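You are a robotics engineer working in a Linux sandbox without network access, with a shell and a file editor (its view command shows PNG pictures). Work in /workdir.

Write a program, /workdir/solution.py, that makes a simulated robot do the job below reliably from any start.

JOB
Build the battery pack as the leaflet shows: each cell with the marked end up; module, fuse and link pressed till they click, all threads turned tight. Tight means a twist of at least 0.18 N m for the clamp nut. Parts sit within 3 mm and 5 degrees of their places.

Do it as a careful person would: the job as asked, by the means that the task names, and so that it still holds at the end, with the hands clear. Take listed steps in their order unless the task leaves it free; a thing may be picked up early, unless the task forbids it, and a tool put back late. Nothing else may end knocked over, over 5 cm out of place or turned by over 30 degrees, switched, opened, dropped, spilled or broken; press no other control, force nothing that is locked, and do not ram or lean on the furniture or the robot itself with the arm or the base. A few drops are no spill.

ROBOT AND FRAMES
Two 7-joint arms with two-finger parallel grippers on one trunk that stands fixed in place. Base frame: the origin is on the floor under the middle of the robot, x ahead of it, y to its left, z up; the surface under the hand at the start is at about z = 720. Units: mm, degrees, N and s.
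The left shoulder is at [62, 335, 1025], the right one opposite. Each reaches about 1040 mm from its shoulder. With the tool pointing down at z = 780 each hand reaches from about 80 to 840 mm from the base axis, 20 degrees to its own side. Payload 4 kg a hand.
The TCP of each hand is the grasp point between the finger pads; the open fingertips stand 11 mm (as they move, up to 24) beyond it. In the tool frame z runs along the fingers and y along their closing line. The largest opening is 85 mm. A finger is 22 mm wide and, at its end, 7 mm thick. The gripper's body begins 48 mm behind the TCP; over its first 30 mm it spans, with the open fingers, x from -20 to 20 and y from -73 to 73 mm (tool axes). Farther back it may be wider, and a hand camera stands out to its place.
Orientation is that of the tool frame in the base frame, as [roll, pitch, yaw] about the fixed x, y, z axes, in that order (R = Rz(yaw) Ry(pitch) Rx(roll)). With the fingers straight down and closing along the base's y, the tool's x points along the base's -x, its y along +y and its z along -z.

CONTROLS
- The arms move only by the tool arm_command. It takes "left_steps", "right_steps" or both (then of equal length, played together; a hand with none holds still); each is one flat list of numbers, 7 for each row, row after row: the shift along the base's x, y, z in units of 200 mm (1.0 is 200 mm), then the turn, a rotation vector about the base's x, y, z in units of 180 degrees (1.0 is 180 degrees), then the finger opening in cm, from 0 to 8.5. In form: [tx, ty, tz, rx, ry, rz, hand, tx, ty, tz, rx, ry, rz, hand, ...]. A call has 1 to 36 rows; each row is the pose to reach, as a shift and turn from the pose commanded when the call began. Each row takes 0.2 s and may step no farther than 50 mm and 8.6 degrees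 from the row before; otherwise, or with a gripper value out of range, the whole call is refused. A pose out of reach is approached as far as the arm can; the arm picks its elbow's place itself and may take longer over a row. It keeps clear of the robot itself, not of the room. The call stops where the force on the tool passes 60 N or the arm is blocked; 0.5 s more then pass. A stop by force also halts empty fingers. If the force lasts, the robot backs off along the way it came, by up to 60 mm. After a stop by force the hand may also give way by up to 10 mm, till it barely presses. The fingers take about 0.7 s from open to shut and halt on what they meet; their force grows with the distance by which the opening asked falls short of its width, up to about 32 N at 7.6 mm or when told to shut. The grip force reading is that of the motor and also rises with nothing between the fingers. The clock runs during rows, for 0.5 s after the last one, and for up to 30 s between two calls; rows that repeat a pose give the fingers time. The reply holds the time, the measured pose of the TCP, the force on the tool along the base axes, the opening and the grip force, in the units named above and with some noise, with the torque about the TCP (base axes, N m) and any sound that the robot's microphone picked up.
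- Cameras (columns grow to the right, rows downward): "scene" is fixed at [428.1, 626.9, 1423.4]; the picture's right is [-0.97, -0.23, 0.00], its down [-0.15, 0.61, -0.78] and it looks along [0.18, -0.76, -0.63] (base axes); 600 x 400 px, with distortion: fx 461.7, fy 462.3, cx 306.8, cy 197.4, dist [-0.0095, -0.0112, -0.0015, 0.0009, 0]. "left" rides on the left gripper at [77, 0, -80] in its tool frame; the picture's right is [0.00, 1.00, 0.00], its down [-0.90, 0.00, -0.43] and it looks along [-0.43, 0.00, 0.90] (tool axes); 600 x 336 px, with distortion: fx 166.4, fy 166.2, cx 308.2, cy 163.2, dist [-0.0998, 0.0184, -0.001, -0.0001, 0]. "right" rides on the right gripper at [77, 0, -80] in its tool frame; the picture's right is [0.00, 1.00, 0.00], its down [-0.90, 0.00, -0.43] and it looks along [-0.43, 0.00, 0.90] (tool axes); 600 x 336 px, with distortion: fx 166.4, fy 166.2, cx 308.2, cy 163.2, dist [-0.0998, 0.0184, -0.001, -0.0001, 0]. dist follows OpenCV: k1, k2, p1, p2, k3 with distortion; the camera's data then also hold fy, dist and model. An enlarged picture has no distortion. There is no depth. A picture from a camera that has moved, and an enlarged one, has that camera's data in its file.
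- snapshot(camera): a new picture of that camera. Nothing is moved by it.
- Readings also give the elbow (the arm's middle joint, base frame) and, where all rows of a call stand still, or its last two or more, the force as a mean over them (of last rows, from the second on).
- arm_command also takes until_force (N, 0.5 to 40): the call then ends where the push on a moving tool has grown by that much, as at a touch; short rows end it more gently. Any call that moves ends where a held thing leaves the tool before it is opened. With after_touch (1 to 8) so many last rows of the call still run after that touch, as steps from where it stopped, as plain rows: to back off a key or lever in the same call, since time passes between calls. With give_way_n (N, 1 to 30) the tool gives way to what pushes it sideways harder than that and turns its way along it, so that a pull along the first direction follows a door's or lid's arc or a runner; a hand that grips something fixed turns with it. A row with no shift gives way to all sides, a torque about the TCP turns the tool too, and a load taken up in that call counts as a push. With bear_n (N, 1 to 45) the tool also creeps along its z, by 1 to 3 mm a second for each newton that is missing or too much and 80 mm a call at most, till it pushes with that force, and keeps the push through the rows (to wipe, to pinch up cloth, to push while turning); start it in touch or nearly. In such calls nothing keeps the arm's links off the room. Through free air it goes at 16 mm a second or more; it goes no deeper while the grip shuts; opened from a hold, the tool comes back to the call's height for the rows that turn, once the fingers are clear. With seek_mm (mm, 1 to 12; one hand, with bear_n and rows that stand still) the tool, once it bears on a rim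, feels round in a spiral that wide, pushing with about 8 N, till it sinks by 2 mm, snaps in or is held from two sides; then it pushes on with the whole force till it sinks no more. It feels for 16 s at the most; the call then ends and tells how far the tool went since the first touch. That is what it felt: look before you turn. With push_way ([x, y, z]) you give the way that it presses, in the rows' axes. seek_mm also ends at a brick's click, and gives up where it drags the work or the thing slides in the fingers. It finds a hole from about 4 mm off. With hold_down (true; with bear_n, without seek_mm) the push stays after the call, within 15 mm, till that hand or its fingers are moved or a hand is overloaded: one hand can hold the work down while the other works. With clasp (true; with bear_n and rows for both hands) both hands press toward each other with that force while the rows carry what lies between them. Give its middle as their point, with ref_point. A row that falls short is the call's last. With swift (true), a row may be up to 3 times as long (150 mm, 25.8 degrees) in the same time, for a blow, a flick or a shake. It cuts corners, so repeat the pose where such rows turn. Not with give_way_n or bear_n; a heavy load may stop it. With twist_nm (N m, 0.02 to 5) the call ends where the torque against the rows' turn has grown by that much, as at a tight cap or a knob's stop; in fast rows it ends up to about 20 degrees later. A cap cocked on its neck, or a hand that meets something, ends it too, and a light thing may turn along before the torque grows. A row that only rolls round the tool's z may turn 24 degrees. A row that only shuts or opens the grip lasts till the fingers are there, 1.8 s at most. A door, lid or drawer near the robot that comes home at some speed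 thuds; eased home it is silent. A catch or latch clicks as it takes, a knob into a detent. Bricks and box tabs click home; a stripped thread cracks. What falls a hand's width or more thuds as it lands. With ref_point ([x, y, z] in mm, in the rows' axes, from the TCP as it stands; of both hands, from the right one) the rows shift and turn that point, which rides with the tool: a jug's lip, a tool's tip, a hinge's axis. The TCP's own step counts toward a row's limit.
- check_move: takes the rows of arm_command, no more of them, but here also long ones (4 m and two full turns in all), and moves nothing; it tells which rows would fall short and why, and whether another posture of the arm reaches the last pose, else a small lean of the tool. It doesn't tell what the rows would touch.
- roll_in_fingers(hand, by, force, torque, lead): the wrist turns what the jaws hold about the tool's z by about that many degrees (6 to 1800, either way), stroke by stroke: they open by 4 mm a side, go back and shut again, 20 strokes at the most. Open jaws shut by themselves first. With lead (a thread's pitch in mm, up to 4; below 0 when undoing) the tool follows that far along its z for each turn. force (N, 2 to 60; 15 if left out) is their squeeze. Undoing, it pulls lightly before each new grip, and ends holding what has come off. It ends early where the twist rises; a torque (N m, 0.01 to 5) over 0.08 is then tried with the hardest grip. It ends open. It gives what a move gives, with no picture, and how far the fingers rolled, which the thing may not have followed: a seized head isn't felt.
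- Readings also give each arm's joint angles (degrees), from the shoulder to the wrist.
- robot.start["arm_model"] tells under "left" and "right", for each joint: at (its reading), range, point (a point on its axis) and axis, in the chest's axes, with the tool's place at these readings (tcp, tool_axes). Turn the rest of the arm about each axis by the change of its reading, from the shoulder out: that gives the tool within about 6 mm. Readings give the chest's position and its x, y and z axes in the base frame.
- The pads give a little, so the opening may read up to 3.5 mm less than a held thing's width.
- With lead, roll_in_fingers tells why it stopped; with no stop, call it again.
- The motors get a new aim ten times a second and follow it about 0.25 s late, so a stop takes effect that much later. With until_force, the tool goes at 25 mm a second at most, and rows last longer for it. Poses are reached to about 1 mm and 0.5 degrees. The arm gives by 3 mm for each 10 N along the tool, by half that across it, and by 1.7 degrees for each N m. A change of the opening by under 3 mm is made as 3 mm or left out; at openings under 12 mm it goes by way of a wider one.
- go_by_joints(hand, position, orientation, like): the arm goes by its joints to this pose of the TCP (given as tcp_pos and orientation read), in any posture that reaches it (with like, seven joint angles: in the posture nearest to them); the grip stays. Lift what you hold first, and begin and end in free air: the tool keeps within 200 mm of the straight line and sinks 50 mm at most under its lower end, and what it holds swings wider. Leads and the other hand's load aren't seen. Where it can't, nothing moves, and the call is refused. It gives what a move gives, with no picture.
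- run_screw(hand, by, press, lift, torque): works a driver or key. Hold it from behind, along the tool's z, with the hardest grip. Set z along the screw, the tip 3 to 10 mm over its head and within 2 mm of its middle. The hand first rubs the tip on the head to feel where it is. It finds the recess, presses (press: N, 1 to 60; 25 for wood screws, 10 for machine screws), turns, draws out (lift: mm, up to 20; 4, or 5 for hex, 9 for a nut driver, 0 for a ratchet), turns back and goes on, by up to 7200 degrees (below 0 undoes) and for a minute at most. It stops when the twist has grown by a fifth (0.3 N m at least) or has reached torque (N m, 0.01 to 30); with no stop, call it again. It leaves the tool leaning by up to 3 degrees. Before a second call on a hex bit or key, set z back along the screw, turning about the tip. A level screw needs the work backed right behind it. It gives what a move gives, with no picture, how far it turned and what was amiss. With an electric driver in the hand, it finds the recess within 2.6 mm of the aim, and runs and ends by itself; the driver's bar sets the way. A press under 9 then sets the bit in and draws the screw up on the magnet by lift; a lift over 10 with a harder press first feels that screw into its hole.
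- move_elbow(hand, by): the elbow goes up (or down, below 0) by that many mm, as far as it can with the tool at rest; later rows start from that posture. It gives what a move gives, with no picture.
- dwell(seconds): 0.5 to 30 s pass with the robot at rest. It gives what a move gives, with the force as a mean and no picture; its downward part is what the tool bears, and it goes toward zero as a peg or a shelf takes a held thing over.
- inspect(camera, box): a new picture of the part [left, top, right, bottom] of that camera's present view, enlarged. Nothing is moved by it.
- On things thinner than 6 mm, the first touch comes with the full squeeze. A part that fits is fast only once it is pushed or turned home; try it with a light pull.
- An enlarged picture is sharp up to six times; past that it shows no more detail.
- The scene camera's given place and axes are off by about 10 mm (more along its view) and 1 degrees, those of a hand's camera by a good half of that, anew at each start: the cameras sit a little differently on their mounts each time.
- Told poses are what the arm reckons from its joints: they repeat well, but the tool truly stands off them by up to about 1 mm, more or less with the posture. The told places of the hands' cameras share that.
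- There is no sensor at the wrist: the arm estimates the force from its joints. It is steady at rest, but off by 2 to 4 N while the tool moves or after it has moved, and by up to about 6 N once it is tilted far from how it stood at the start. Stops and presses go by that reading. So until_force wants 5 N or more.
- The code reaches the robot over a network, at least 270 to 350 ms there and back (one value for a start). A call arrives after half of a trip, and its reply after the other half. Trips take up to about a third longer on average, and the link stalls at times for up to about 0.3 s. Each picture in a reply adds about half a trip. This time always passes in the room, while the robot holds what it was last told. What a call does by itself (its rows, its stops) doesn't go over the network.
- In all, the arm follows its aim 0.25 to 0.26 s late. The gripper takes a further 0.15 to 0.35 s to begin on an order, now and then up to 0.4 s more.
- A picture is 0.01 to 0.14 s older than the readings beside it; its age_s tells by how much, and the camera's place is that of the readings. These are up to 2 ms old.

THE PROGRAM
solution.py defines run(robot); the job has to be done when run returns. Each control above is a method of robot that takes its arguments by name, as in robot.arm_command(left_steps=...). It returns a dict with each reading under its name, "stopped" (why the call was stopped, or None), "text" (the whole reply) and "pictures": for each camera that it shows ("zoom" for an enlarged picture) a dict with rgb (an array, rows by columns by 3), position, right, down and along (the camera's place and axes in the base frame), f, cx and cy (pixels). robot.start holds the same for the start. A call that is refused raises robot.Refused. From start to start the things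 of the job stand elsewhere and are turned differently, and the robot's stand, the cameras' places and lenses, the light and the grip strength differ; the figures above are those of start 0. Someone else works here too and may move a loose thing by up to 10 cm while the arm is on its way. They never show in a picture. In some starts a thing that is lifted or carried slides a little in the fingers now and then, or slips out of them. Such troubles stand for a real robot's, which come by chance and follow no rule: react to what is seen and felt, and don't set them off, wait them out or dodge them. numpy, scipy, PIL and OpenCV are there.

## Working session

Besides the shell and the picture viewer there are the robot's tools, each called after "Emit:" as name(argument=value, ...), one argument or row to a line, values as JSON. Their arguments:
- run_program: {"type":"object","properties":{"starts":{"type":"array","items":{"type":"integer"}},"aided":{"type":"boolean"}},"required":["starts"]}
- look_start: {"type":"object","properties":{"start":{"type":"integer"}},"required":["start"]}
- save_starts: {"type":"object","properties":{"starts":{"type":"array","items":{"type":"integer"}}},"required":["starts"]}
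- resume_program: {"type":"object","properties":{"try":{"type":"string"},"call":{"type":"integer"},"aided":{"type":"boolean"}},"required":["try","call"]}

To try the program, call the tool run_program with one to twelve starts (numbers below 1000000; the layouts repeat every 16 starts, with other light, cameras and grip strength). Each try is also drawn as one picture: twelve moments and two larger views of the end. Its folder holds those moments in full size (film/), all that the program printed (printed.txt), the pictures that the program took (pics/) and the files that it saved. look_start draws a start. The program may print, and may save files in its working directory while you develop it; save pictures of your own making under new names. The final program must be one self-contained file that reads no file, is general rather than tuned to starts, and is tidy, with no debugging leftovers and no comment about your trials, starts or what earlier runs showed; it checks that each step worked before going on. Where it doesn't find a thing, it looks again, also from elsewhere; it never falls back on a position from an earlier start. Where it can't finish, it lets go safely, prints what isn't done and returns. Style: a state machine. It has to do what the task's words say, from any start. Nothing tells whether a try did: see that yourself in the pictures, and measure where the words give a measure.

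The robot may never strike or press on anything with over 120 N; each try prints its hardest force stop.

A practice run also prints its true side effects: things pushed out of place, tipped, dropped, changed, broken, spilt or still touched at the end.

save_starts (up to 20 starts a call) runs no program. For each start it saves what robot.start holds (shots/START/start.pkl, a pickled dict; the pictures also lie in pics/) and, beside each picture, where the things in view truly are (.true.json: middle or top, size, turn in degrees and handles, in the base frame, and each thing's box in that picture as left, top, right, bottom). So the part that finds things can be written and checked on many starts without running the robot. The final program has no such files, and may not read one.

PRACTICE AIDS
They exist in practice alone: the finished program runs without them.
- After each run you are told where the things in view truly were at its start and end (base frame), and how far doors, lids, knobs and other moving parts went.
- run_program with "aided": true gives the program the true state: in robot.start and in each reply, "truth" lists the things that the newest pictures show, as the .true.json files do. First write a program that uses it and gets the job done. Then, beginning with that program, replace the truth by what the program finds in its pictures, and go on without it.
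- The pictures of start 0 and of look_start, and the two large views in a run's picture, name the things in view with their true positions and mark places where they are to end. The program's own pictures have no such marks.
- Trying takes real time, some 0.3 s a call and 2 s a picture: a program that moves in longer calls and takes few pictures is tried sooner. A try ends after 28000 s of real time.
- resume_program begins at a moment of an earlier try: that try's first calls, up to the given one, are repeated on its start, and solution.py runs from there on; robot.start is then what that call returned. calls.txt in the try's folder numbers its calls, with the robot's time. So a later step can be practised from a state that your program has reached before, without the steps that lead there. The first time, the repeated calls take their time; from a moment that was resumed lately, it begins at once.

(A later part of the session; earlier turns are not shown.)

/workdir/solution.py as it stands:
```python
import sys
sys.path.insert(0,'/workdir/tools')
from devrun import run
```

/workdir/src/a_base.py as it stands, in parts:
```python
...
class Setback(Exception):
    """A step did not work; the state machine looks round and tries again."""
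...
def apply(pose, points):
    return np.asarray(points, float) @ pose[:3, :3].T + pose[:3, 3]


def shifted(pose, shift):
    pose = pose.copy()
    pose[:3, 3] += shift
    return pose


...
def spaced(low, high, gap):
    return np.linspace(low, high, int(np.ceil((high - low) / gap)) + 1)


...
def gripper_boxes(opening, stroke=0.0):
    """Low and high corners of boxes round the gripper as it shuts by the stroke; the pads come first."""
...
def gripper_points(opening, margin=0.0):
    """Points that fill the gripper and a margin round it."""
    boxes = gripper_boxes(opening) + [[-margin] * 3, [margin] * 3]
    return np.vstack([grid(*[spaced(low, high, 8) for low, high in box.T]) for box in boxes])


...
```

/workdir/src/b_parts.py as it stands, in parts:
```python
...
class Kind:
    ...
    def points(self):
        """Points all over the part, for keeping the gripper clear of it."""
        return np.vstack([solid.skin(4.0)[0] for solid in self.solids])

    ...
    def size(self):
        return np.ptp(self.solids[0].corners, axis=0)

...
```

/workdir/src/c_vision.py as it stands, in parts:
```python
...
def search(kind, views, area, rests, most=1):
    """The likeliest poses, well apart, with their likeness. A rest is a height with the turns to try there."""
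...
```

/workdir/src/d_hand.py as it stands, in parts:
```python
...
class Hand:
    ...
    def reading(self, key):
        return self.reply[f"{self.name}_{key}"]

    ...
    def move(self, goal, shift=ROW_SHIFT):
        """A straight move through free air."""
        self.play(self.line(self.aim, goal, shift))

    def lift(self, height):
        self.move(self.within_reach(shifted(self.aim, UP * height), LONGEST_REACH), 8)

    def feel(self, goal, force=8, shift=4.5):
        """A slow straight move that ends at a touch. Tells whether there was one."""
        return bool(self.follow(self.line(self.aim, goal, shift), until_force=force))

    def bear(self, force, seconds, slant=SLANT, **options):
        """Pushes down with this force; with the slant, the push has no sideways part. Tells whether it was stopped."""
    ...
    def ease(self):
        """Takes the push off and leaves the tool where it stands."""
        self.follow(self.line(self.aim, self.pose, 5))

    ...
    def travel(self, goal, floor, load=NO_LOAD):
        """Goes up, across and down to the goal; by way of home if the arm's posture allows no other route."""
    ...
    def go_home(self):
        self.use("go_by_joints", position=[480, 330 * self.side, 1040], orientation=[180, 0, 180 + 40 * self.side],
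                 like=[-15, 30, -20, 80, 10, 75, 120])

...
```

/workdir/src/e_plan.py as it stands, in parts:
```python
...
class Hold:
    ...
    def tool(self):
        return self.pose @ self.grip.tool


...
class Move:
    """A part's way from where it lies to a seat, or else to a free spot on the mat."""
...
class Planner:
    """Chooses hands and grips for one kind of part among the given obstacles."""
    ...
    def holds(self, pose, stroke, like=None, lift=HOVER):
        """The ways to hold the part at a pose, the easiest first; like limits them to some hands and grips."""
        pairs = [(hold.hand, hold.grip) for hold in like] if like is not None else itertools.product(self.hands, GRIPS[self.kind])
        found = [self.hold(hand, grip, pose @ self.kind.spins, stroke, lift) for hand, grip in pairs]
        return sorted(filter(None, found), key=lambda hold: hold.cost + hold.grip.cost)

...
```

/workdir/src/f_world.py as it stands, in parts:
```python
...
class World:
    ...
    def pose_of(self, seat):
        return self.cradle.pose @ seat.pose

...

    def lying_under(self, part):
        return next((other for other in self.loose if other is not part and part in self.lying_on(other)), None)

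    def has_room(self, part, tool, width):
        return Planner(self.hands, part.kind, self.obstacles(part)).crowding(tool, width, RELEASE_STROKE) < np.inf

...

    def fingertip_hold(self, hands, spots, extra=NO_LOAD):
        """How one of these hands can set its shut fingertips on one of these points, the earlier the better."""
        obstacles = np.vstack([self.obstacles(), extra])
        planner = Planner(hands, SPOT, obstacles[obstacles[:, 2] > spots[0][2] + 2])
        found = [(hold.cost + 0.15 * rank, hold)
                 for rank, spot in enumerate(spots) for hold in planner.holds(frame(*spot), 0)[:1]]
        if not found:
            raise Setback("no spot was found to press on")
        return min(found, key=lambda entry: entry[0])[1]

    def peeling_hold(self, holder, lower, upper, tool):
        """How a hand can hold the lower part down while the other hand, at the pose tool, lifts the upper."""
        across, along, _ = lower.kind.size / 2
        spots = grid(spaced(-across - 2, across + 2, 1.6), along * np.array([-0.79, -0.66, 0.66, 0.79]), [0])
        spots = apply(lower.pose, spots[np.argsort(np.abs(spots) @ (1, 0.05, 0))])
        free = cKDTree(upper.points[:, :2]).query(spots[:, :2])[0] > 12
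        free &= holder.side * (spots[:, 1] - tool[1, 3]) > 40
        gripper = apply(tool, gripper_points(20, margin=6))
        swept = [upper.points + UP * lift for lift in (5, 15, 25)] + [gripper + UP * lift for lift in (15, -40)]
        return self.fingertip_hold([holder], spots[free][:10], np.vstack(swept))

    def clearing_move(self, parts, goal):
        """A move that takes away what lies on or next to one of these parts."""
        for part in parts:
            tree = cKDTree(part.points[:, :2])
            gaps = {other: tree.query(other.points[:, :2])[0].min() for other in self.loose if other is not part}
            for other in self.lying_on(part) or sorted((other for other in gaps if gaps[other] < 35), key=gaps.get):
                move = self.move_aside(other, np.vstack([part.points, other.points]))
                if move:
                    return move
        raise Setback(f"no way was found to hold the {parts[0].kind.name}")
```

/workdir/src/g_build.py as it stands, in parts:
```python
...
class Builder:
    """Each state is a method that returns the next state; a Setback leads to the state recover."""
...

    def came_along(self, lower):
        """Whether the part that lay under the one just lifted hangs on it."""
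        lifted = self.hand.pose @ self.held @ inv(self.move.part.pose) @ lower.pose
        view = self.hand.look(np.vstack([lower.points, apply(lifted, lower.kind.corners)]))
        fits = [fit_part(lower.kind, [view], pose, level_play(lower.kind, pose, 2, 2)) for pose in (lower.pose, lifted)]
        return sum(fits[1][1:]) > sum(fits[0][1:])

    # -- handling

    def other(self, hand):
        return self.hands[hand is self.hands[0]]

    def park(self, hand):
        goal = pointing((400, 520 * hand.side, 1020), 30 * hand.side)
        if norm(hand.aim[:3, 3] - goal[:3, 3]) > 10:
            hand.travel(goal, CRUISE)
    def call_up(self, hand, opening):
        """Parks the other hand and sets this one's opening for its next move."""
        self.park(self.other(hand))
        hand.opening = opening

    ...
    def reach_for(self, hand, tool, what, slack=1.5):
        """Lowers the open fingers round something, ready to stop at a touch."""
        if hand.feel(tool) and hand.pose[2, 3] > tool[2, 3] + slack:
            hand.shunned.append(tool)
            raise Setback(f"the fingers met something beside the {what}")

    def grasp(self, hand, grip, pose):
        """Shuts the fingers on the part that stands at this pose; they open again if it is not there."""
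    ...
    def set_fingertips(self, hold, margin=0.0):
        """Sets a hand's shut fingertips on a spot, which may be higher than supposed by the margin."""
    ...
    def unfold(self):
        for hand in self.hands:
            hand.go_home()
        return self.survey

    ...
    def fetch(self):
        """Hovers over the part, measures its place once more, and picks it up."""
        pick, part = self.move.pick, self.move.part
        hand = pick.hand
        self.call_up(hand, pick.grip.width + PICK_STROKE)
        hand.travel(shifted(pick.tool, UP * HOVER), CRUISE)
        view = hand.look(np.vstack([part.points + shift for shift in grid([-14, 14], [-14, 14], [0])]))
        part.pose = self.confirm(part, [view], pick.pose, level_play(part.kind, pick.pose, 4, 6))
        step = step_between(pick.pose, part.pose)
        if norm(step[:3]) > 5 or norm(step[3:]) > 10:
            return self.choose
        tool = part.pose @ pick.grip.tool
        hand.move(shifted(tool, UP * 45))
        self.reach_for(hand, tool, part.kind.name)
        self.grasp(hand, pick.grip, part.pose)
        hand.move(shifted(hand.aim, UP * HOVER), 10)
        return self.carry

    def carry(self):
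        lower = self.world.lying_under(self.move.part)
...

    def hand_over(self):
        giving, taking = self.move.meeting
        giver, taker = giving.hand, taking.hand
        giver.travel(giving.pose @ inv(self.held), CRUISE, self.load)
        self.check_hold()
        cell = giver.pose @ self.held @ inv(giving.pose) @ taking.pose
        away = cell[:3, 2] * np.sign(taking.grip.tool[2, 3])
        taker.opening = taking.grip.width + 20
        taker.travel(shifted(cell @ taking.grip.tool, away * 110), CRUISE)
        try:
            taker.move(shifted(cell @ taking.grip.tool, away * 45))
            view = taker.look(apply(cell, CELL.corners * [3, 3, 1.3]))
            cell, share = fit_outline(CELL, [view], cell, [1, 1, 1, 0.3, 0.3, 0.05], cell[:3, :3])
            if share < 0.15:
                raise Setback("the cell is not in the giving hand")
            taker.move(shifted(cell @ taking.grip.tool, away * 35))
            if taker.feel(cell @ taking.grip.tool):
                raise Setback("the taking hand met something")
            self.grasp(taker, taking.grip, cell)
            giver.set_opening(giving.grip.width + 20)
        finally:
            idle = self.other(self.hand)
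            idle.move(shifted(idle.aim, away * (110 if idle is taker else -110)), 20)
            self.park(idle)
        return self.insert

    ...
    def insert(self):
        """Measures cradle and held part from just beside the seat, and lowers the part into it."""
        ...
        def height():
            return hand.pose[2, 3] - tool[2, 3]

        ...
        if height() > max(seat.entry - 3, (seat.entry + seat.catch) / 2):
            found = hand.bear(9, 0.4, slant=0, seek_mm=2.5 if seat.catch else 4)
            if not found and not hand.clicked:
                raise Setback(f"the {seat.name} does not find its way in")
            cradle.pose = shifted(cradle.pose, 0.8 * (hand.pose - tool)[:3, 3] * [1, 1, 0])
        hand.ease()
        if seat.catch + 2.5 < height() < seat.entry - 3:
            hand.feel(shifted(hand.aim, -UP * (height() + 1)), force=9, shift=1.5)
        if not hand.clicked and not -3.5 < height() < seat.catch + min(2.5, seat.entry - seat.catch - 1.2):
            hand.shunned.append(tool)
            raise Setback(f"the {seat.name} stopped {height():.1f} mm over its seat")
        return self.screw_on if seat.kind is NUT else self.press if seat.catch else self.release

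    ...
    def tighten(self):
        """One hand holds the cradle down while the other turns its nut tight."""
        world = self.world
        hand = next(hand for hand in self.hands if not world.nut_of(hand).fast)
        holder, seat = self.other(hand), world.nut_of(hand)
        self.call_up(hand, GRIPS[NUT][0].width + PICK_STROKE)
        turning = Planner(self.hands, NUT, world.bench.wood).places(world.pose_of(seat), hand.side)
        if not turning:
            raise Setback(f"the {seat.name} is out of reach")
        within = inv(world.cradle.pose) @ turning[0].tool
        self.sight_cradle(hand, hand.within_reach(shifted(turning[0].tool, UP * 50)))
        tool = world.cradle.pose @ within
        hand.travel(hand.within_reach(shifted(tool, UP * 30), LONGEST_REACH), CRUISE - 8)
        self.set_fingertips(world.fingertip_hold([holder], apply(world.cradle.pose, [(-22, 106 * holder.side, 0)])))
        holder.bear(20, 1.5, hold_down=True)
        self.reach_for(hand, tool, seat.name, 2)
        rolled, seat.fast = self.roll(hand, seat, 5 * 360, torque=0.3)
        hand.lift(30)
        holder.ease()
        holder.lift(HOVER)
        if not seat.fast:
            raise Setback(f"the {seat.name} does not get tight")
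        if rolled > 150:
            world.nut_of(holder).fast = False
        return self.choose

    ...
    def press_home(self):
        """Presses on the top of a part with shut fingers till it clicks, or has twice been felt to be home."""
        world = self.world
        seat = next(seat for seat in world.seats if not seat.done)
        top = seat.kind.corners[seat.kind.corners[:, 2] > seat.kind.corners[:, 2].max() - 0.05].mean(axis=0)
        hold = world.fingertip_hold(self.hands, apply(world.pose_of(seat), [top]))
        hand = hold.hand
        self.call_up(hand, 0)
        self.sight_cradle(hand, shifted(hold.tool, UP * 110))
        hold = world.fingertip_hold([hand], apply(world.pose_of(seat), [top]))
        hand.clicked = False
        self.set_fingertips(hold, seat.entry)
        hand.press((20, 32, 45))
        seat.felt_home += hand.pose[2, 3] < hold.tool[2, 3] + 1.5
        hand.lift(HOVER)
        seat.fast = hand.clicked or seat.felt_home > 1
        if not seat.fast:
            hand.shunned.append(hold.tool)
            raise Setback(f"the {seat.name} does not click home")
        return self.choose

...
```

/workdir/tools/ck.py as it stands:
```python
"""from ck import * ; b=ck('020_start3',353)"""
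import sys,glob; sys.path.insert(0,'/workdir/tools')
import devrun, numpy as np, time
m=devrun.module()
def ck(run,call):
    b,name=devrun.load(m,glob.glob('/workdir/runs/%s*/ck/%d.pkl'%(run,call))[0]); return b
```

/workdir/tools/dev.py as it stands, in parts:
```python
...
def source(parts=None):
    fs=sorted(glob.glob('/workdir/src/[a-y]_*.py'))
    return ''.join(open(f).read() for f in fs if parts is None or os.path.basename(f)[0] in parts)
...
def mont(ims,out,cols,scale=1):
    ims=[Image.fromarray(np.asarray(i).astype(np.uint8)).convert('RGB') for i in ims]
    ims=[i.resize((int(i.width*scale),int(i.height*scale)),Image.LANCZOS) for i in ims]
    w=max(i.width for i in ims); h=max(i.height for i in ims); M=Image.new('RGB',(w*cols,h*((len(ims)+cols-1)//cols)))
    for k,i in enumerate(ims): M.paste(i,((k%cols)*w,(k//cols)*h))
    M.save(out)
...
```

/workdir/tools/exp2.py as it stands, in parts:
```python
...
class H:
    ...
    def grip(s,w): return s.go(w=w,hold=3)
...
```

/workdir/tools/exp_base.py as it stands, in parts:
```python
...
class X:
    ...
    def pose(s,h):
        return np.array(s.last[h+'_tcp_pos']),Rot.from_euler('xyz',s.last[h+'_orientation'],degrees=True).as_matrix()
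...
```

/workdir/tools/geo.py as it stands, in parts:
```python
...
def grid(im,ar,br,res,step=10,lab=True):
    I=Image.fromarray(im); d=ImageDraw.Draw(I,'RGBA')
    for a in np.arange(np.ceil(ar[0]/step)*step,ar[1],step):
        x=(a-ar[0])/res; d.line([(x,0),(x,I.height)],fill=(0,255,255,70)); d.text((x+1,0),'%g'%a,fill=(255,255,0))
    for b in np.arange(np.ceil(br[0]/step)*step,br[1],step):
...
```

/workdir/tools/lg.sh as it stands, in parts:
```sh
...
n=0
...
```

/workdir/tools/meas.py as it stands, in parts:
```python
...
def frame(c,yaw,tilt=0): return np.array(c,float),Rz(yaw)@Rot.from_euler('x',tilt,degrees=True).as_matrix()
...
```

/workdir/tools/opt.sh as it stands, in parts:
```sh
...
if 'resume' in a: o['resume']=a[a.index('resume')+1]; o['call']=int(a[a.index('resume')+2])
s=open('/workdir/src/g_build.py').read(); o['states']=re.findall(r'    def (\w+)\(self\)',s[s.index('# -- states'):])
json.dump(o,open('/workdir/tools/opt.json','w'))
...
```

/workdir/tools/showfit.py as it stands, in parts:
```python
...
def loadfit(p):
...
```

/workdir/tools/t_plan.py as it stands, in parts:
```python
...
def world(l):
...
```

View /tmp/fit.png

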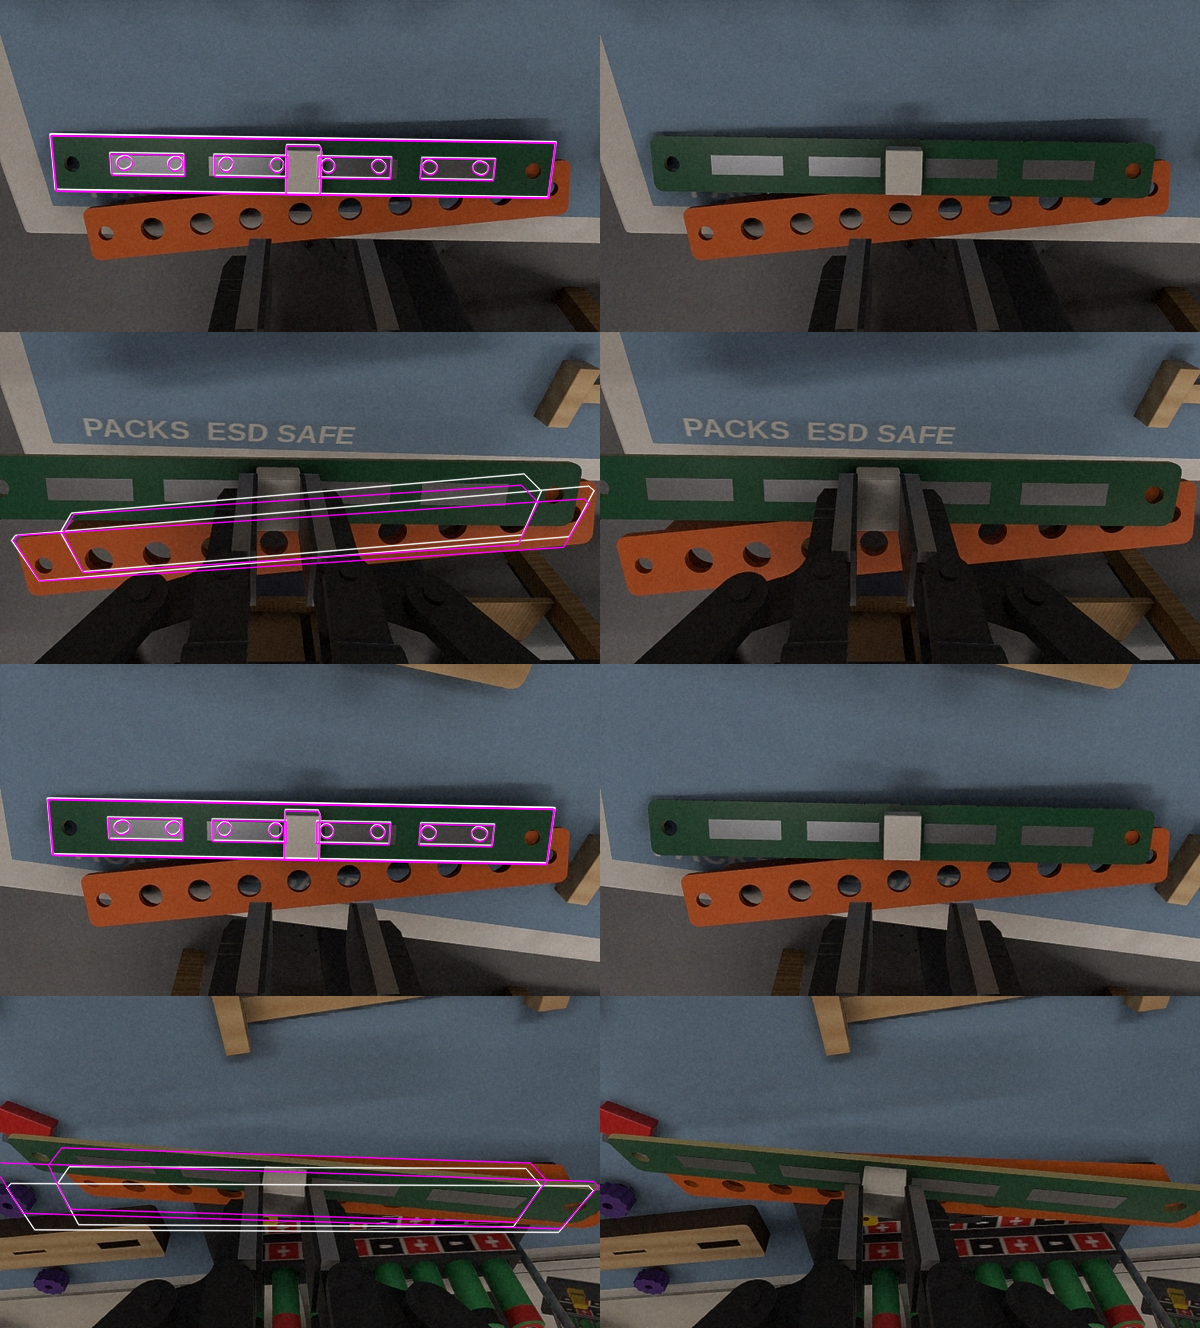

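```bash
cd /workdir; cat > tools/p_peel.py <<'P'
def peeling_holds(self, upper, lower):
    """A grip on the upper part, and how the other hand can hold the lower one down close beside it."""
    across, tree, pairs = lower.kind.size[0] / 2, cKDTree(upper.points[:, :2]), []
    rows = [apply(lower.pose, grid(sorted(spaced(-across - 2, across + 2, 1.1), key=abs), [y], [0])) for y in spaced(-90, 90, 12)]
    spots = [row[free][0] for row in rows if (free := tree.query(row[:, :2])[0] > 12).any()]
    for pick in Planner(self.hands, upper.kind, self.obstacles(upper)).holds(upper.pose, PICK_STROKE):
        holder = self.hands[pick.hand is self.hands[0]]
        gripper = apply(pick.tool, gripper_points(pick.grip.width, margin=5))
        obstacles = np.vstack([self.obstacles(), upper.points + 12 * UP, gripper, gripper + 12 * UP, gripper - 40 * UP])
        planner = Planner([holder], SPOT, obstacles[obstacles[:, 2] > lower.pose[2, 3] + 2])
        beside = sorted((spot for spot in spots if holder.side * (spot[1] - pick.tool[1, 3]) > 25), key=lambda spot: norm(spot - upper.pose[:3, 3]))
        hold = next((hold for spot in beside for hold in planner.holds(frame(*spot), 0)), None)
        if hold:
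            pairs.append((pick.cost + hold.cost + norm((hold.pose - upper.pose)[:3, 3]) / 12, pick, hold))
            LOG('pair', round(pairs[-1][0],1), pick.hand.name, pick.grip.width, pick.grip.lean, round(pick.cost,1), apply(inv(lower.pose), hold.pose[:3,3]), hold.grip.lean, round(hold.cost,1))
    return min(pairs, key=lambda pair: pair[0])[1:]
World.peeling_holds=peeling_holds
def peel(self):
    part = next(p for p in self.world.loose if p.kind is STRIP)
    lower = self.world.lying_under(part)
    pick, hold = self.world.peeling_holds(part, lower)
    hand, holder = pick.hand, hold.hand
    self.move = Move(part, pick, pick, 0)
    self.call_up(hand, pick.grip.width + PICK_STROKE)
    hand.travel(shifted(pick.tool, UP * HOVER), CRUISE)
    hand.move(shifted(pick.tool, UP * 45))
    self.reach_for(hand, pick.tool, part.kind.name)
    self.grasp(hand, pick.grip, part.pose)
    self.set_fingertips(hold)
    holder.bear(35, 3, hold_down=True)
    TRUTH('clamp','strip')
    for k in range(7):
        st = hand.feel(shifted(hand.aim, UP * 4), force=25, shift=1)
        LOG('   tq', hand.reading('wrist_torque'))
        TRUTH('clamp','strip')
        if norm(hand.reading('force')) > 30: break
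    hand.ease()
    holder.ease()
    holder.lift(HOVER)
    hand.lift(30)
    TRUTH('clamp','strip')
    return None
Builder.peel=peel
P
cat > /tmp/t.py <<'P'
from ck import *
import time
b=ck('027_start330',285); m.LOG=print
exec(open('/workdir/tools/p_peel.py').read(),m.__dict__)
for h in b.hands: h.__dict__.setdefault('shunned',[])
part=next(p for p in b.world.loose if p.kind is m.STRIP); t=time.time()
b.world.peeling_holds(part,b.world.lying_under(part)); print(time.time()-t)
P
tools/py /tmp/t.py
```

```text
pair 10.0 left 15 45 1.4 [-12.1  78.   -0. ] 0 2.5
pair 10.7 left 15 -45 1.4 [-12.1  90.    0. ] 0 2.2
pair 10.4 left 20 15 1.7 [-12.1  90.    0. ] 15 1.6
pair 8.2 right 20 30 1.5 [-15.4 -42.   -0. ] 15 1.9
pair 8.9 left 20 30 1.5 [-13.2  54.    0. ] -30 3.0
pair 10.7 left 20 -30 1.5 [-12.1  90.    0. ] 30 2.1
pair 7.6 right 20 45 1.5 [-15.4 -30.    0. ] 15 2.2
pair 7.4 right 20 -45 1.5 [-15.4 -42.   -0. ] 15 1.2
pair 7.9 left 20 -45 1.6 [-13.2  54.    0. ] 30 2.0
pair 6.9 left 20 45 1.6 [-13.2  54.    0. ] -15 1.0
201.51977944374084
```

```bash
cd /workdir; sed -i 's/^        holder = self.hands\[pick.hand is self.hands\[0\]\]/        if not (pick.grip.width == 20 and pick.grip.lean == 45 and pick.hand.side == 1): continue\n&/' tools/p_peel.py; tools/opt.sh stop 9 resume 027_start330 285 patch p_peel.py as peel
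```

```text
(no output)
```

Emit:
resume_program(
  try="027_start330",
  call=285,
  aided=true,
)

```text
start 330: the program ran to its end; ended at 601 s after 33 calls; force stops 0; side effects: bp strip is still touched; picture: runs/037_start330/film.png
truly, at the start (base frame, mm): pack cradle middle [733.0, 40.0, 765.0], turned -94.0 degrees; pack cell middle [575.0, 354.0, 752.0], turned 25.0 degrees; pack cell middle [743.0, 394.0, 752.0], turned 56.0 degrees; pack cell middle [618.0, 324.0, 752.0], turned 49.0 degrees; pack cell middle [715.0, 323.0, 758.0], turned -90.0 degrees; pack cell middle [588.0, 224.0, 752.0], turned 161.0 degrees; pack cell middle [715.0, 277.0, 758.0], turned -90.0 degrees; pack cell middle [633.0, 171.0, 752.0], turned -65.0 degrees; pack cell middle [772.0, 256.0, 752.0], turned -163.0 degrees; cell clamp middle [631.0, -1.0, 726.0], turned 82.0 degrees; contact strip middle [619.0, -7.0, 738.0], turned -100.0 degrees; clamp nut middle [671.0, -200.0, 727.0], turned 85.0 degrees; clamp nut middle [776.0, -230.0, 727.0], turned -102.0 degrees; guard module middle [527.0, -162.0, 729.0], turned 60.0 degrees; pack fuse middle [620.0, -161.0, 724.0], turned -129.0 degrees; arming link middle [631.0, -304.0, 726.0], turned 171.0 degrees
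truly, at the end (base frame, mm): pack cradle middle [731.0, 42.0, 765.0], turned -94.0 degrees; pack cell middle [753.0, 77.0, 764.0], turned 81.0 degrees; pack cell middle [749.0, 4.0, 764.0], turned 75.0 degrees; pack cell middle [747.0, -20.0, 764.0], turned -14.0 degrees; pack cell middle [752.0, 52.0, 764.0], turned 132.0 degrees; pack cell middle [750.0, 29.0, 764.0], turned -128.0 degrees; pack cell middle [755.0, 100.0, 764.0], turned 141.0 degrees; pack cell middle [757.0, 124.0, 764.0], turned -84.0 degrees; pack cell middle [745.0, -43.0, 764.0], turned -63.0 degrees; cell clamp middle [627.0, 2.0, 760.0], turned 83.0 degrees; contact strip middle [616.0, -5.0, 773.0], turned -98.0 degrees; clamp nut middle [671.0, -200.0, 727.0], turned 85.0 degrees; clamp nut middle [776.0, -230.0, 727.0], turned -102.0 degrees; guard module middle [527.0, -162.0, 729.0], turned 60.0 degrees; pack fuse middle [620.0, -161.0, 724.0], turned -129.0 degrees; arming link middle [631.0, -304.0, 726.0], turned 171.0 degrees
Not done: clamp, contact strip, right nut, left nut, guard module, fuse, link
```

```bash
cd /workdir; tools/lg.sh 037_start330 285 365 | cut -c1-160
```

```text
PEEL #285 t0
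pair 6.9 left 20 45 1.6 [-13.2 54. 0.] -15 1.0
 #287 t548 r p[399.9 -519.1 1018.5] w84.6 F[1 0 0] e[-0.1 0.9 -0.7]
 #289 t557 l p[622.7 1. 821.6] w28.9 F[-1 2 2] e[0.3 -0.7 -0.5]
 #290 t558 l p[622.6 1.3 821.8] w28.9 F[-1 2 1] e[0.2 -0.4 -0.3]
 #291 t559 l p[622.8 2.1 807.1] w28.9 F[0 1 0] e[0.4 0.4 -0.]
 #292 t562 l {uf8} p[622.3 1.6 761.7] w28.9 F[0 2 0] e[-0.1 -0.1 -0.4]
 #293 t563 l p[622.5 1.5 762.7] w20.3 F[-1 2 2] e[0.1 -0.2 0.6]
 #295 t570 r p[638. -53.5 817.6] w0.0 F[0 0 -1] e[-0.4 0.3 -0.8]
 #296 t571 r p[638.1 -54.1 772.6] w0.0 F[0 -1 0] e[-0.3 -0.3 -0.8]
 #297 t573 r {uf8} p[638.7 -54.1 758.5] w0.0 F[-1 -1 7] e[0.3 -0.3 4.1]
 #298 t577 r {bear_n: 35, hold_down: True} p[638. -54.2 758.1] w0.0 F[-1 -2 40] e[-0.4 -0.4 3.7]
 TRUTH [(clamp, [632.0, -1.0, 727.0], 82.0, 2), (strip, [620.0, -7.0, 738.0], -99.0, 0)]
 #300 t579 l {uf25} p[622.5 1.8 762.9] w20.3 F[4 1 -4] e[0.1 0.1 -3.2]
 tq [-0.5, 0.06, 0.29]
 TRUTH [(clamp, [632.0, -1.0, 727.0], 82.0, 2), (strip, [619.0, -7.0, 739.0], -99.0, 0)]
 #302 t581 l {uf25} p[622.6 1.7 763.2] w20.3 F[6 -1 -9] e[0.2 0. -6.9]
 tq [-0.42, 0.07, 0.39]
 TRUTH [(clamp, [631.0, -1.0, 727.0], 83.0, 3), (strip, [619.0, -7.0, 739.0], -99.0, 1)]
 #304 t584 l {uf25} p[622.1 1.8 764.3] w19.9 F[6 -2 -13] e[-0.3 0.1 -9.8]
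 tq [-0.32, 0.12, 0.56]
 TRUTH [(clamp, [630.0, 0.0, 728.0], 83.0, 5), (strip, [619.0, -7.0, 740.0], -98.0, 2)]
 #306 t586 l {uf25} p[621.5 2.6 765.4] w19.9 F[6 -2 -18] e[-0.9 0.9 -12.7]
 tq [-0.32, 0.27, 0.59]
 TRUTH [(clamp, [629.0, 1.0, 728.0], 83.0, 7), (strip, [618.0, -6.0, 741.0], -98.0, 4)]
 #308 t588 l {uf25} p[620.8 2.9 766.7] w19.9 F[7 -2 -20] e[-1.6 1.2 -15.4]
 tq [-0.14, 0.3, 0.61]
 TRUTH [(clamp, [628.0, 2.0, 729.0], 84.0, 8), (strip, [617.0, -6.0, 742.0], -98.0, 5)]
 #310 t590 l {uf25} p[620.1 3.6 767.4] w19.9 F[8 -2 -21] e[-2.3 1.9 -18.7]
 tq [-0.16, 0.26, 0.69]
 TRUTH [(clamp, [627.0, 2.0, 730.0], 84.0, 8), (strip, [616.0, -5.0, 742.0], -97.0, 6)]
 #312 t592 l {uf25} p[619.8 3.9 768.8] w20.3 F[8 -2 -22] e[-2.6 2.2 -21.3]
 tq [-0.09, 0.37, 0.66]
 TRUTH [(clamp, [627.0, 3.0, 731.0], 84.0, 9), (strip, [616.0, -5.0, 743.0], -97.0, 7)]
 #314 t594 l p[619.8 5. 767.] w20.3 F[2 1 -4] e[0. 1.1 -1.8]
 #315 t596 r p[637.8 -53.1 759.7] w0.0 F[-1 -1 1] e[-0.2 1.1 1.6]
 #316 t599 r p[638.1 -54.3 818.3] w0.0 F[0 -1 -2] e[0.1 -0.1 0.2]
 #317 t600 l p[619.8 4. 799.3] w19.9 F[0 2 -1] e[0. 0.1 0.5]
 TRUTH [(clamp, [627.0, 2.0, 760.0], 83.0, 8), (strip, [616.0, -5.0, 773.0], -98.0, 7)]
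PRINT Not done: clamp, contact strip, right nut, left nut, guard module, fuse, link
END t600 [clamp, contact strip, right nut, left nut, guard module, fuse, link]
```

```bash
cd /workdir; cat > /tmp/t.py <<'P'
from showfit import *
ims=[]
for run,tag in [('031','295_p3'),('031','311_p5'),('031','327_p7'),('031','364_o1'),('032','317_o1'),('032','325_o3'),('032','333_o5'),('032','341_o6')]:
    d=loadfit(glob.glob(f'/workdir/runs/{run}*/fits/{tag}*.pkl')[0]); ims.append(d['views'][0].rgb); print(tag,d['truth'])
dev.mont(ims,'/tmp/fit.png',2)
P
tools/py /tmp/t.py | cut -c1-170
```

```text
295_p3 {'name': 'cell clamp', 'centre': [632.0, 0.0, 785.0], 'size': [232.0, 27.0, 13.0], 'yaw': 82.0, 'tilt': 2, 'foot_top_z': [778.0, 792.0]}
311_p5 {'name': 'cell clamp', 'centre': [629.0, 4.0, 784.0], 'size': [232.0, 27.0, 13.0], 'yaw': 84.0, 'tilt': 9, 'foot_top_z': [761.0, 808.0]}
327_p7 {'name': 'cell clamp', 'centre': [632.0, 5.0, 782.0], 'size': [232.0, 27.0, 13.0], 'yaw': 85.0, 'tilt': 14, 'foot_top_z': [752.0, 812.0]}
364_o1 {'name': 'contact strip', 'centre': [542.0, 279.0, 834.0], 'size': [232.0, 26.0, 17.0], 'yaw': 90.0, 'tilt': 13, 'foot_top_z': [801.0, 867.0]}
317_o1 {'name': 'contact strip', 'centre': [543.0, 280.0, 838.0], 'size': [232.0, 26.0, 17.0], 'yaw': 91.0, 'tilt': 7, 'foot_top_z': [815.0, 860.0]}
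325_o3 {'name': 'contact strip', 'centre': [600.0, 281.0, 839.0], 'size': [232.0, 26.0, 17.0], 'yaw': 91.0, 'tilt': 1, 'foot_top_z': [829.0, 849.0]}
333_o5 {'name': 'contact strip', 'centre': [602.0, 281.0, 839.0], 'size': [232.0, 26.0, 17.0], 'yaw': -90.0, 'tilt': 1, 'foot_top_z': [829.0, 848.0]}
341_o6 {'name': 'contact strip', 'centre': [543.0, 281.0, 839.0], 'size': [232.0, 26.0, 17.0], 'yaw': -90.0, 'tilt': 1, 'foot_top_z': [830.0, 848.0]}
```

View /tmp/fit.png

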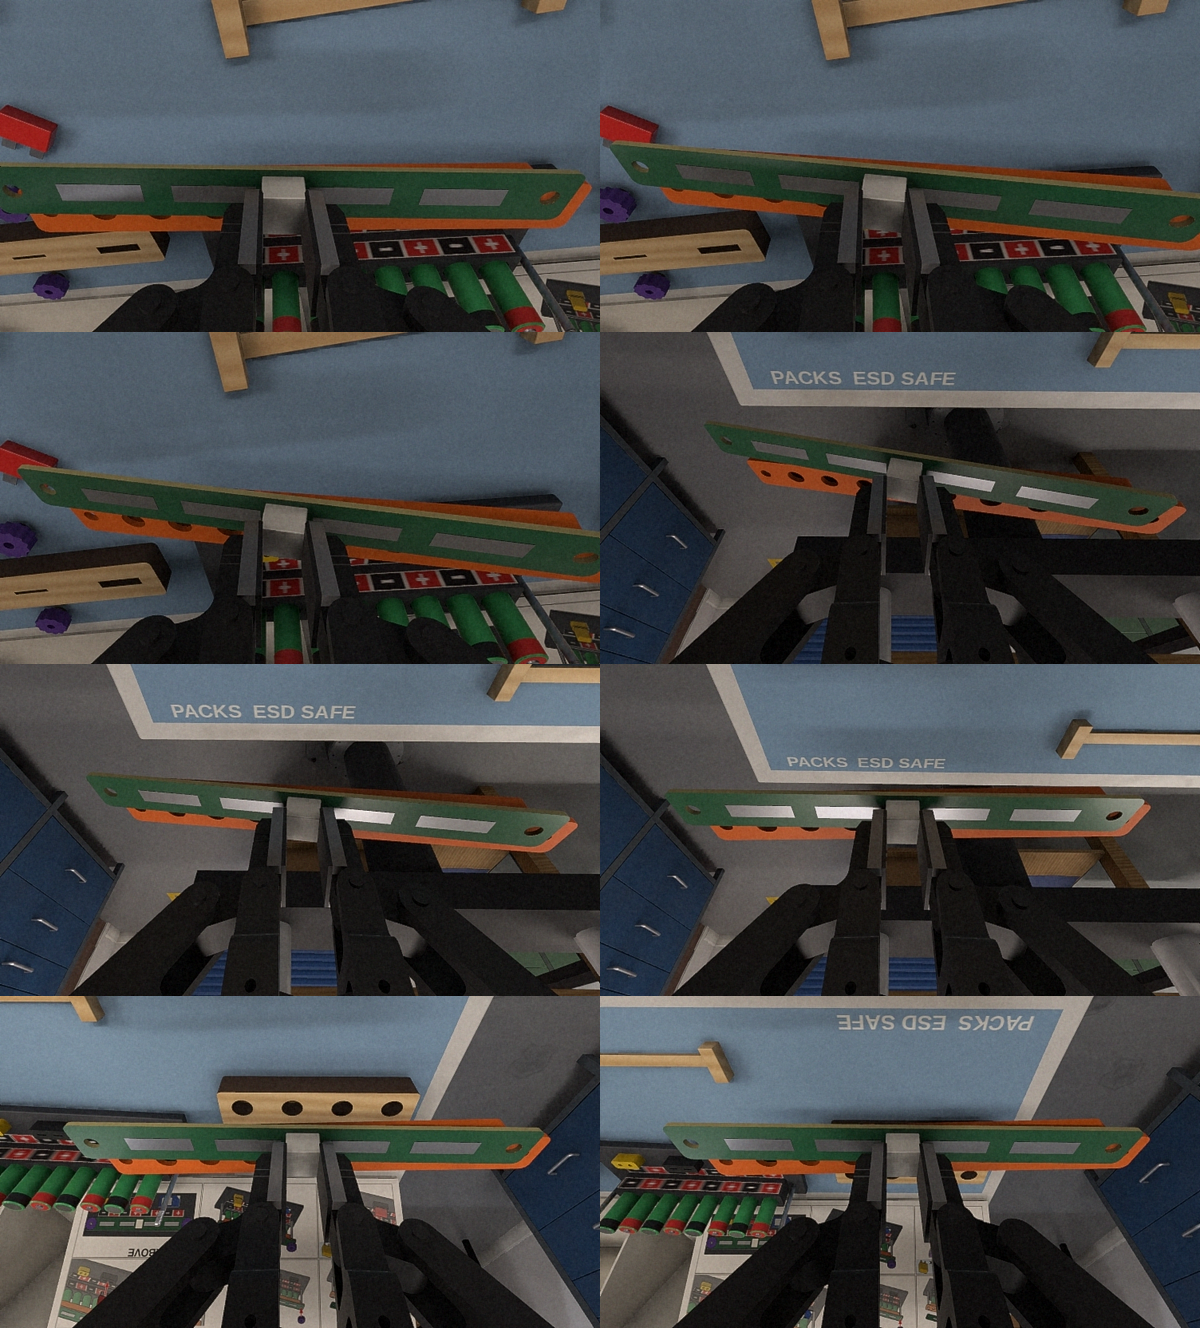

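```bash
cd /workdir; cp -r src bak/src_ctx9_peel
python3 - <<'P'
import re
def cut(s,start,end):
    i=s.index(start); j=s.index(end,i); return s[:i]+s[j:]
p='src/g_build.py'; s=open(p).read()
s=cut(s,'    def came_along(self, lower):','    # -- handling')
s=cut(s,'''        return self.carry

    def carry(self):''','    def hand_over(self):').replace('''        hand.move(shifted(hand.aim, UP * HOVER), 10)
    def hand_over''','''        hand.move(shifted(hand.aim, UP * HOVER), 10)
        return self.hand_over if self.move.meeting else self.insert if self.move.seat else self.set_down

    def hand_over''')
s=s.replace('''        for hand in self.hands:
            hand.go_home()
        return self.survey''','''        for hand in sorted(self.hands, key=lambda hand: hand.side * hand.aim[1, 3]):
            hand.go_home()
        return self.survey''')
open(p,'w').write(s)
p='src/f_world.py'; s=open(p).read()
s=cut(s,'    def lying_under(self, part):','    def has_room')
s=cut(s,'    def peeling_hold(','    def clearing_move')
old=s[s.index('    def fingertip_hold('):s.index('    def clearing_move')]
new='''    def fingertip_hold(self, hands, spot):
        """How one of these hands can set its shut fingertips on this point."""
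        obstacles = self.obstacles()
        holds = Planner(hands, SPOT, obstacles[obstacles[:, 2] > spot[2] + 2]).holds(frame(*spot), 0)
        if not holds:
            raise Setback("no way was found to press there")
        return holds[0]

'''
s=s.replace(old,new)
open(p,'w').write(s)
p='src/g_build.py'; s=open(p).read()
s=s.replace('apply(world.cradle.pose, [(-22, 106 * holder.side, 0)])','apply(world.cradle.pose, (-22, 106 * holder.side, 0))').replace('apply(world.pose_of(seat), [top])','apply(world.pose_of(seat), top)')
open(p,'w').write(s)
P
grep -n "gripper_points\|carry\|peel" src/*.py; python3 - <<'P'
import re
n=0
for l in open('/workdir/runs/031_start330/log.txt'):
    k=re.search(r'#(\d+)',l)
    if k: n=int(k.group(1))
    if 700<=n<=716: print(re.sub(' +',' ',l.rstrip())[:190])
P
```

```text
src/a_base.py:123:def gripper_points(opening, margin=0.0):
src/e_plan.py:214:    boxes, skin = gripper_boxes(20 + PICK_STROKE, PICK_STROKE), gripper_points(20 + PICK_STROKE)
 #700 t1412 l p[538.6 269.1 808.8] w26.9 F[0 2 0] e[-0.1 -0.2 0.4]
CARRY #700 t1412
INSERT #700 t1412
 #702 t1420 l p[681.6 185.8 898.7] w26.9 F[0 0 0] e[-0. -0.5 0. ]
 #703 t1423 l p[711.2 169.4 859.7] w26.9 F[0 0 1] e[ 0.1 0.2 -0.5]
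 label (11, array([-0.72, 1.32, 2.44, 0.14]))
 fit 705_o4 check_hold clamp step [0.33 0.07 0.28 0.01 0.14 0.01] [0.63] err [-2.66 0.55 0.65] tilt 0.2/0
 #707 t1431 l p[750. 50.2 860.4] w26.9 F[0 1 0] e[-0.2 -0.5 -0.3]
 #708 t1432 l p[750. 50.3 860.5] w26.9 F[0 1 0] e[-0.2 -0.4 0.1]
 #709 t1434 l {'until_force': 8} p[750.4 51. 834.1] w26.9 F[0 1 1] e[ 0.2 0.3 -0.3] S[ 0.3 0.4 15.5]0.1deg
 #710 t1438 l {'until_force': 8} p[751.2 51. 818.1] w26.9 F[3 1 2] e[1. 0.3 1.5] S[ 1. 0.2 -0.4]0.6deg
 #711 t1439 l {'bear_n': 9} p[751.4 50.9 815. ] w26.9 F[1 2 4] e[ 1.2 0.2 -1.6] S[ 1.2 0.1 -3.5]0.7deg
 #712 t1440 l p[751.5 51.1 815. ] w26.9 F[0 1 3] e[0.1 0.2 0. ] S[ 1.3 0.3 -3.5]0.8deg
PRINT Setback in insert: the clamp stopped -3.6 mm over its seat
 truth [('cradle', [731, 42, 765], 0), ('cell', [753, 77, 765], 0), ('cell', [749, 4, 764], 180), ('cell', [747, -20, 764], 0), ('cell', [752, 52, 764], 180), ('cell', [750, 29, 765], 0), ('
RECOVER #712 t1440
 #713 t1441 l p[751.5 51.1 815. ] w26.9 F[0 1 3] e[0. 0. 0.]
 #714 t1444 l p[751.4 51.3 878.2] w26.9 F[1 2 0] e[-0.1 0.2 -0.8]
 #715 t1445 r p[ 400. -520. 1019.4] w85.0 F[ 1 -1 0] e[0. 0.1 0. ]
INSERT #715 t1445
```

```bash
cd /workdir; python3 - <<'P'
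p='src/a_base.py'; s=open(p).read()
s=s.replace('''def gripper_points(opening, margin=0.0):
    """Points that fill the gripper and a margin round it."""
    boxes = gripper_boxes(opening) + [[-margin] * 3, [margin] * 3]
    return np.vstack([grid(*[spaced(low, high, 8) for low, high in box.T]) for box in boxes])''','''def gripper_points(opening):
    return np.vstack([grid(*[spaced(low, high, 8) for low, high in box.T]) for box in gripper_boxes(opening)])''')
open(p,'w').write(s)
p='src/g_build.py'; s=open(p).read()
s=s.replace('not -3.5 < height() <','not -6 < height() <')
open(p,'w').write(s)
P
cat > tools/build.sh <<'E'
#!/bin/bash
# writes the single-file program to $1 (default /tmp/full.py) and checks it for undefined names
cd /workdir; out=${1:-/tmp/full.py}
python3 -c "
import sys; sys.path.insert(0,'tools')
from dev import source
open('$out','w').write(source())"
python3 - $out <<'P'
import sys,ast,builtins,re
src=open(sys.argv[1]).read(); t=ast.parse(src)
defined=set(dir(builtins))
for n in ast.walk(t):
    if isinstance(n,(ast.FunctionDef,ast.ClassDef)): defined.add(n.name)
    elif isinstance(n,ast.Name) and isinstance(n.ctx,ast.Store): defined.add(n.id)
    elif isinstance(n,ast.arg): defined.add(n.arg)
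    elif isinstance(n,ast.alias): defined.add(n.asname or n.name)
    elif isinstance(n,ast.ExceptHandler) and n.name: defined.add(n.name)
used={n.id for n in ast.walk(t) if isinstance(n,ast.Name) and isinstance(n.ctx,ast.Load)}
attrs={n.attr for n in ast.walk(t) if isinstance(n,ast.Attribute) and isinstance(n.ctx,ast.Load)}
print('undefined',used-defined)
print('unused',[n for n in defined-set(dir(builtins))-used-attrs if n not in('_','run','__init__')])
own={n.attr for n in ast.walk(t) if isinstance(n,ast.Attribute) and isinstance(n.ctx,ast.Store)}|defined
print('self attrs unknown',{n.attr for n in ast.walk(t) if isinstance(n,ast.Attribute) and isinstance(n.value,ast.Name) and n.value.id in('self','hand','world','holder','seat','move','part','kind','view') and n.attr not in own})
L=src.split('\n'); print(len(L),'lines; over 120:',sum(len(l)>120 for l in L))
P
E
chmod +x tools/build.sh; tools/build.sh; tools/opt.sh
```

```text
undefined set()
unused ['ray_to_height']
self attrs unknown {'__dict__'}
1974 lines; over 120: 18
```

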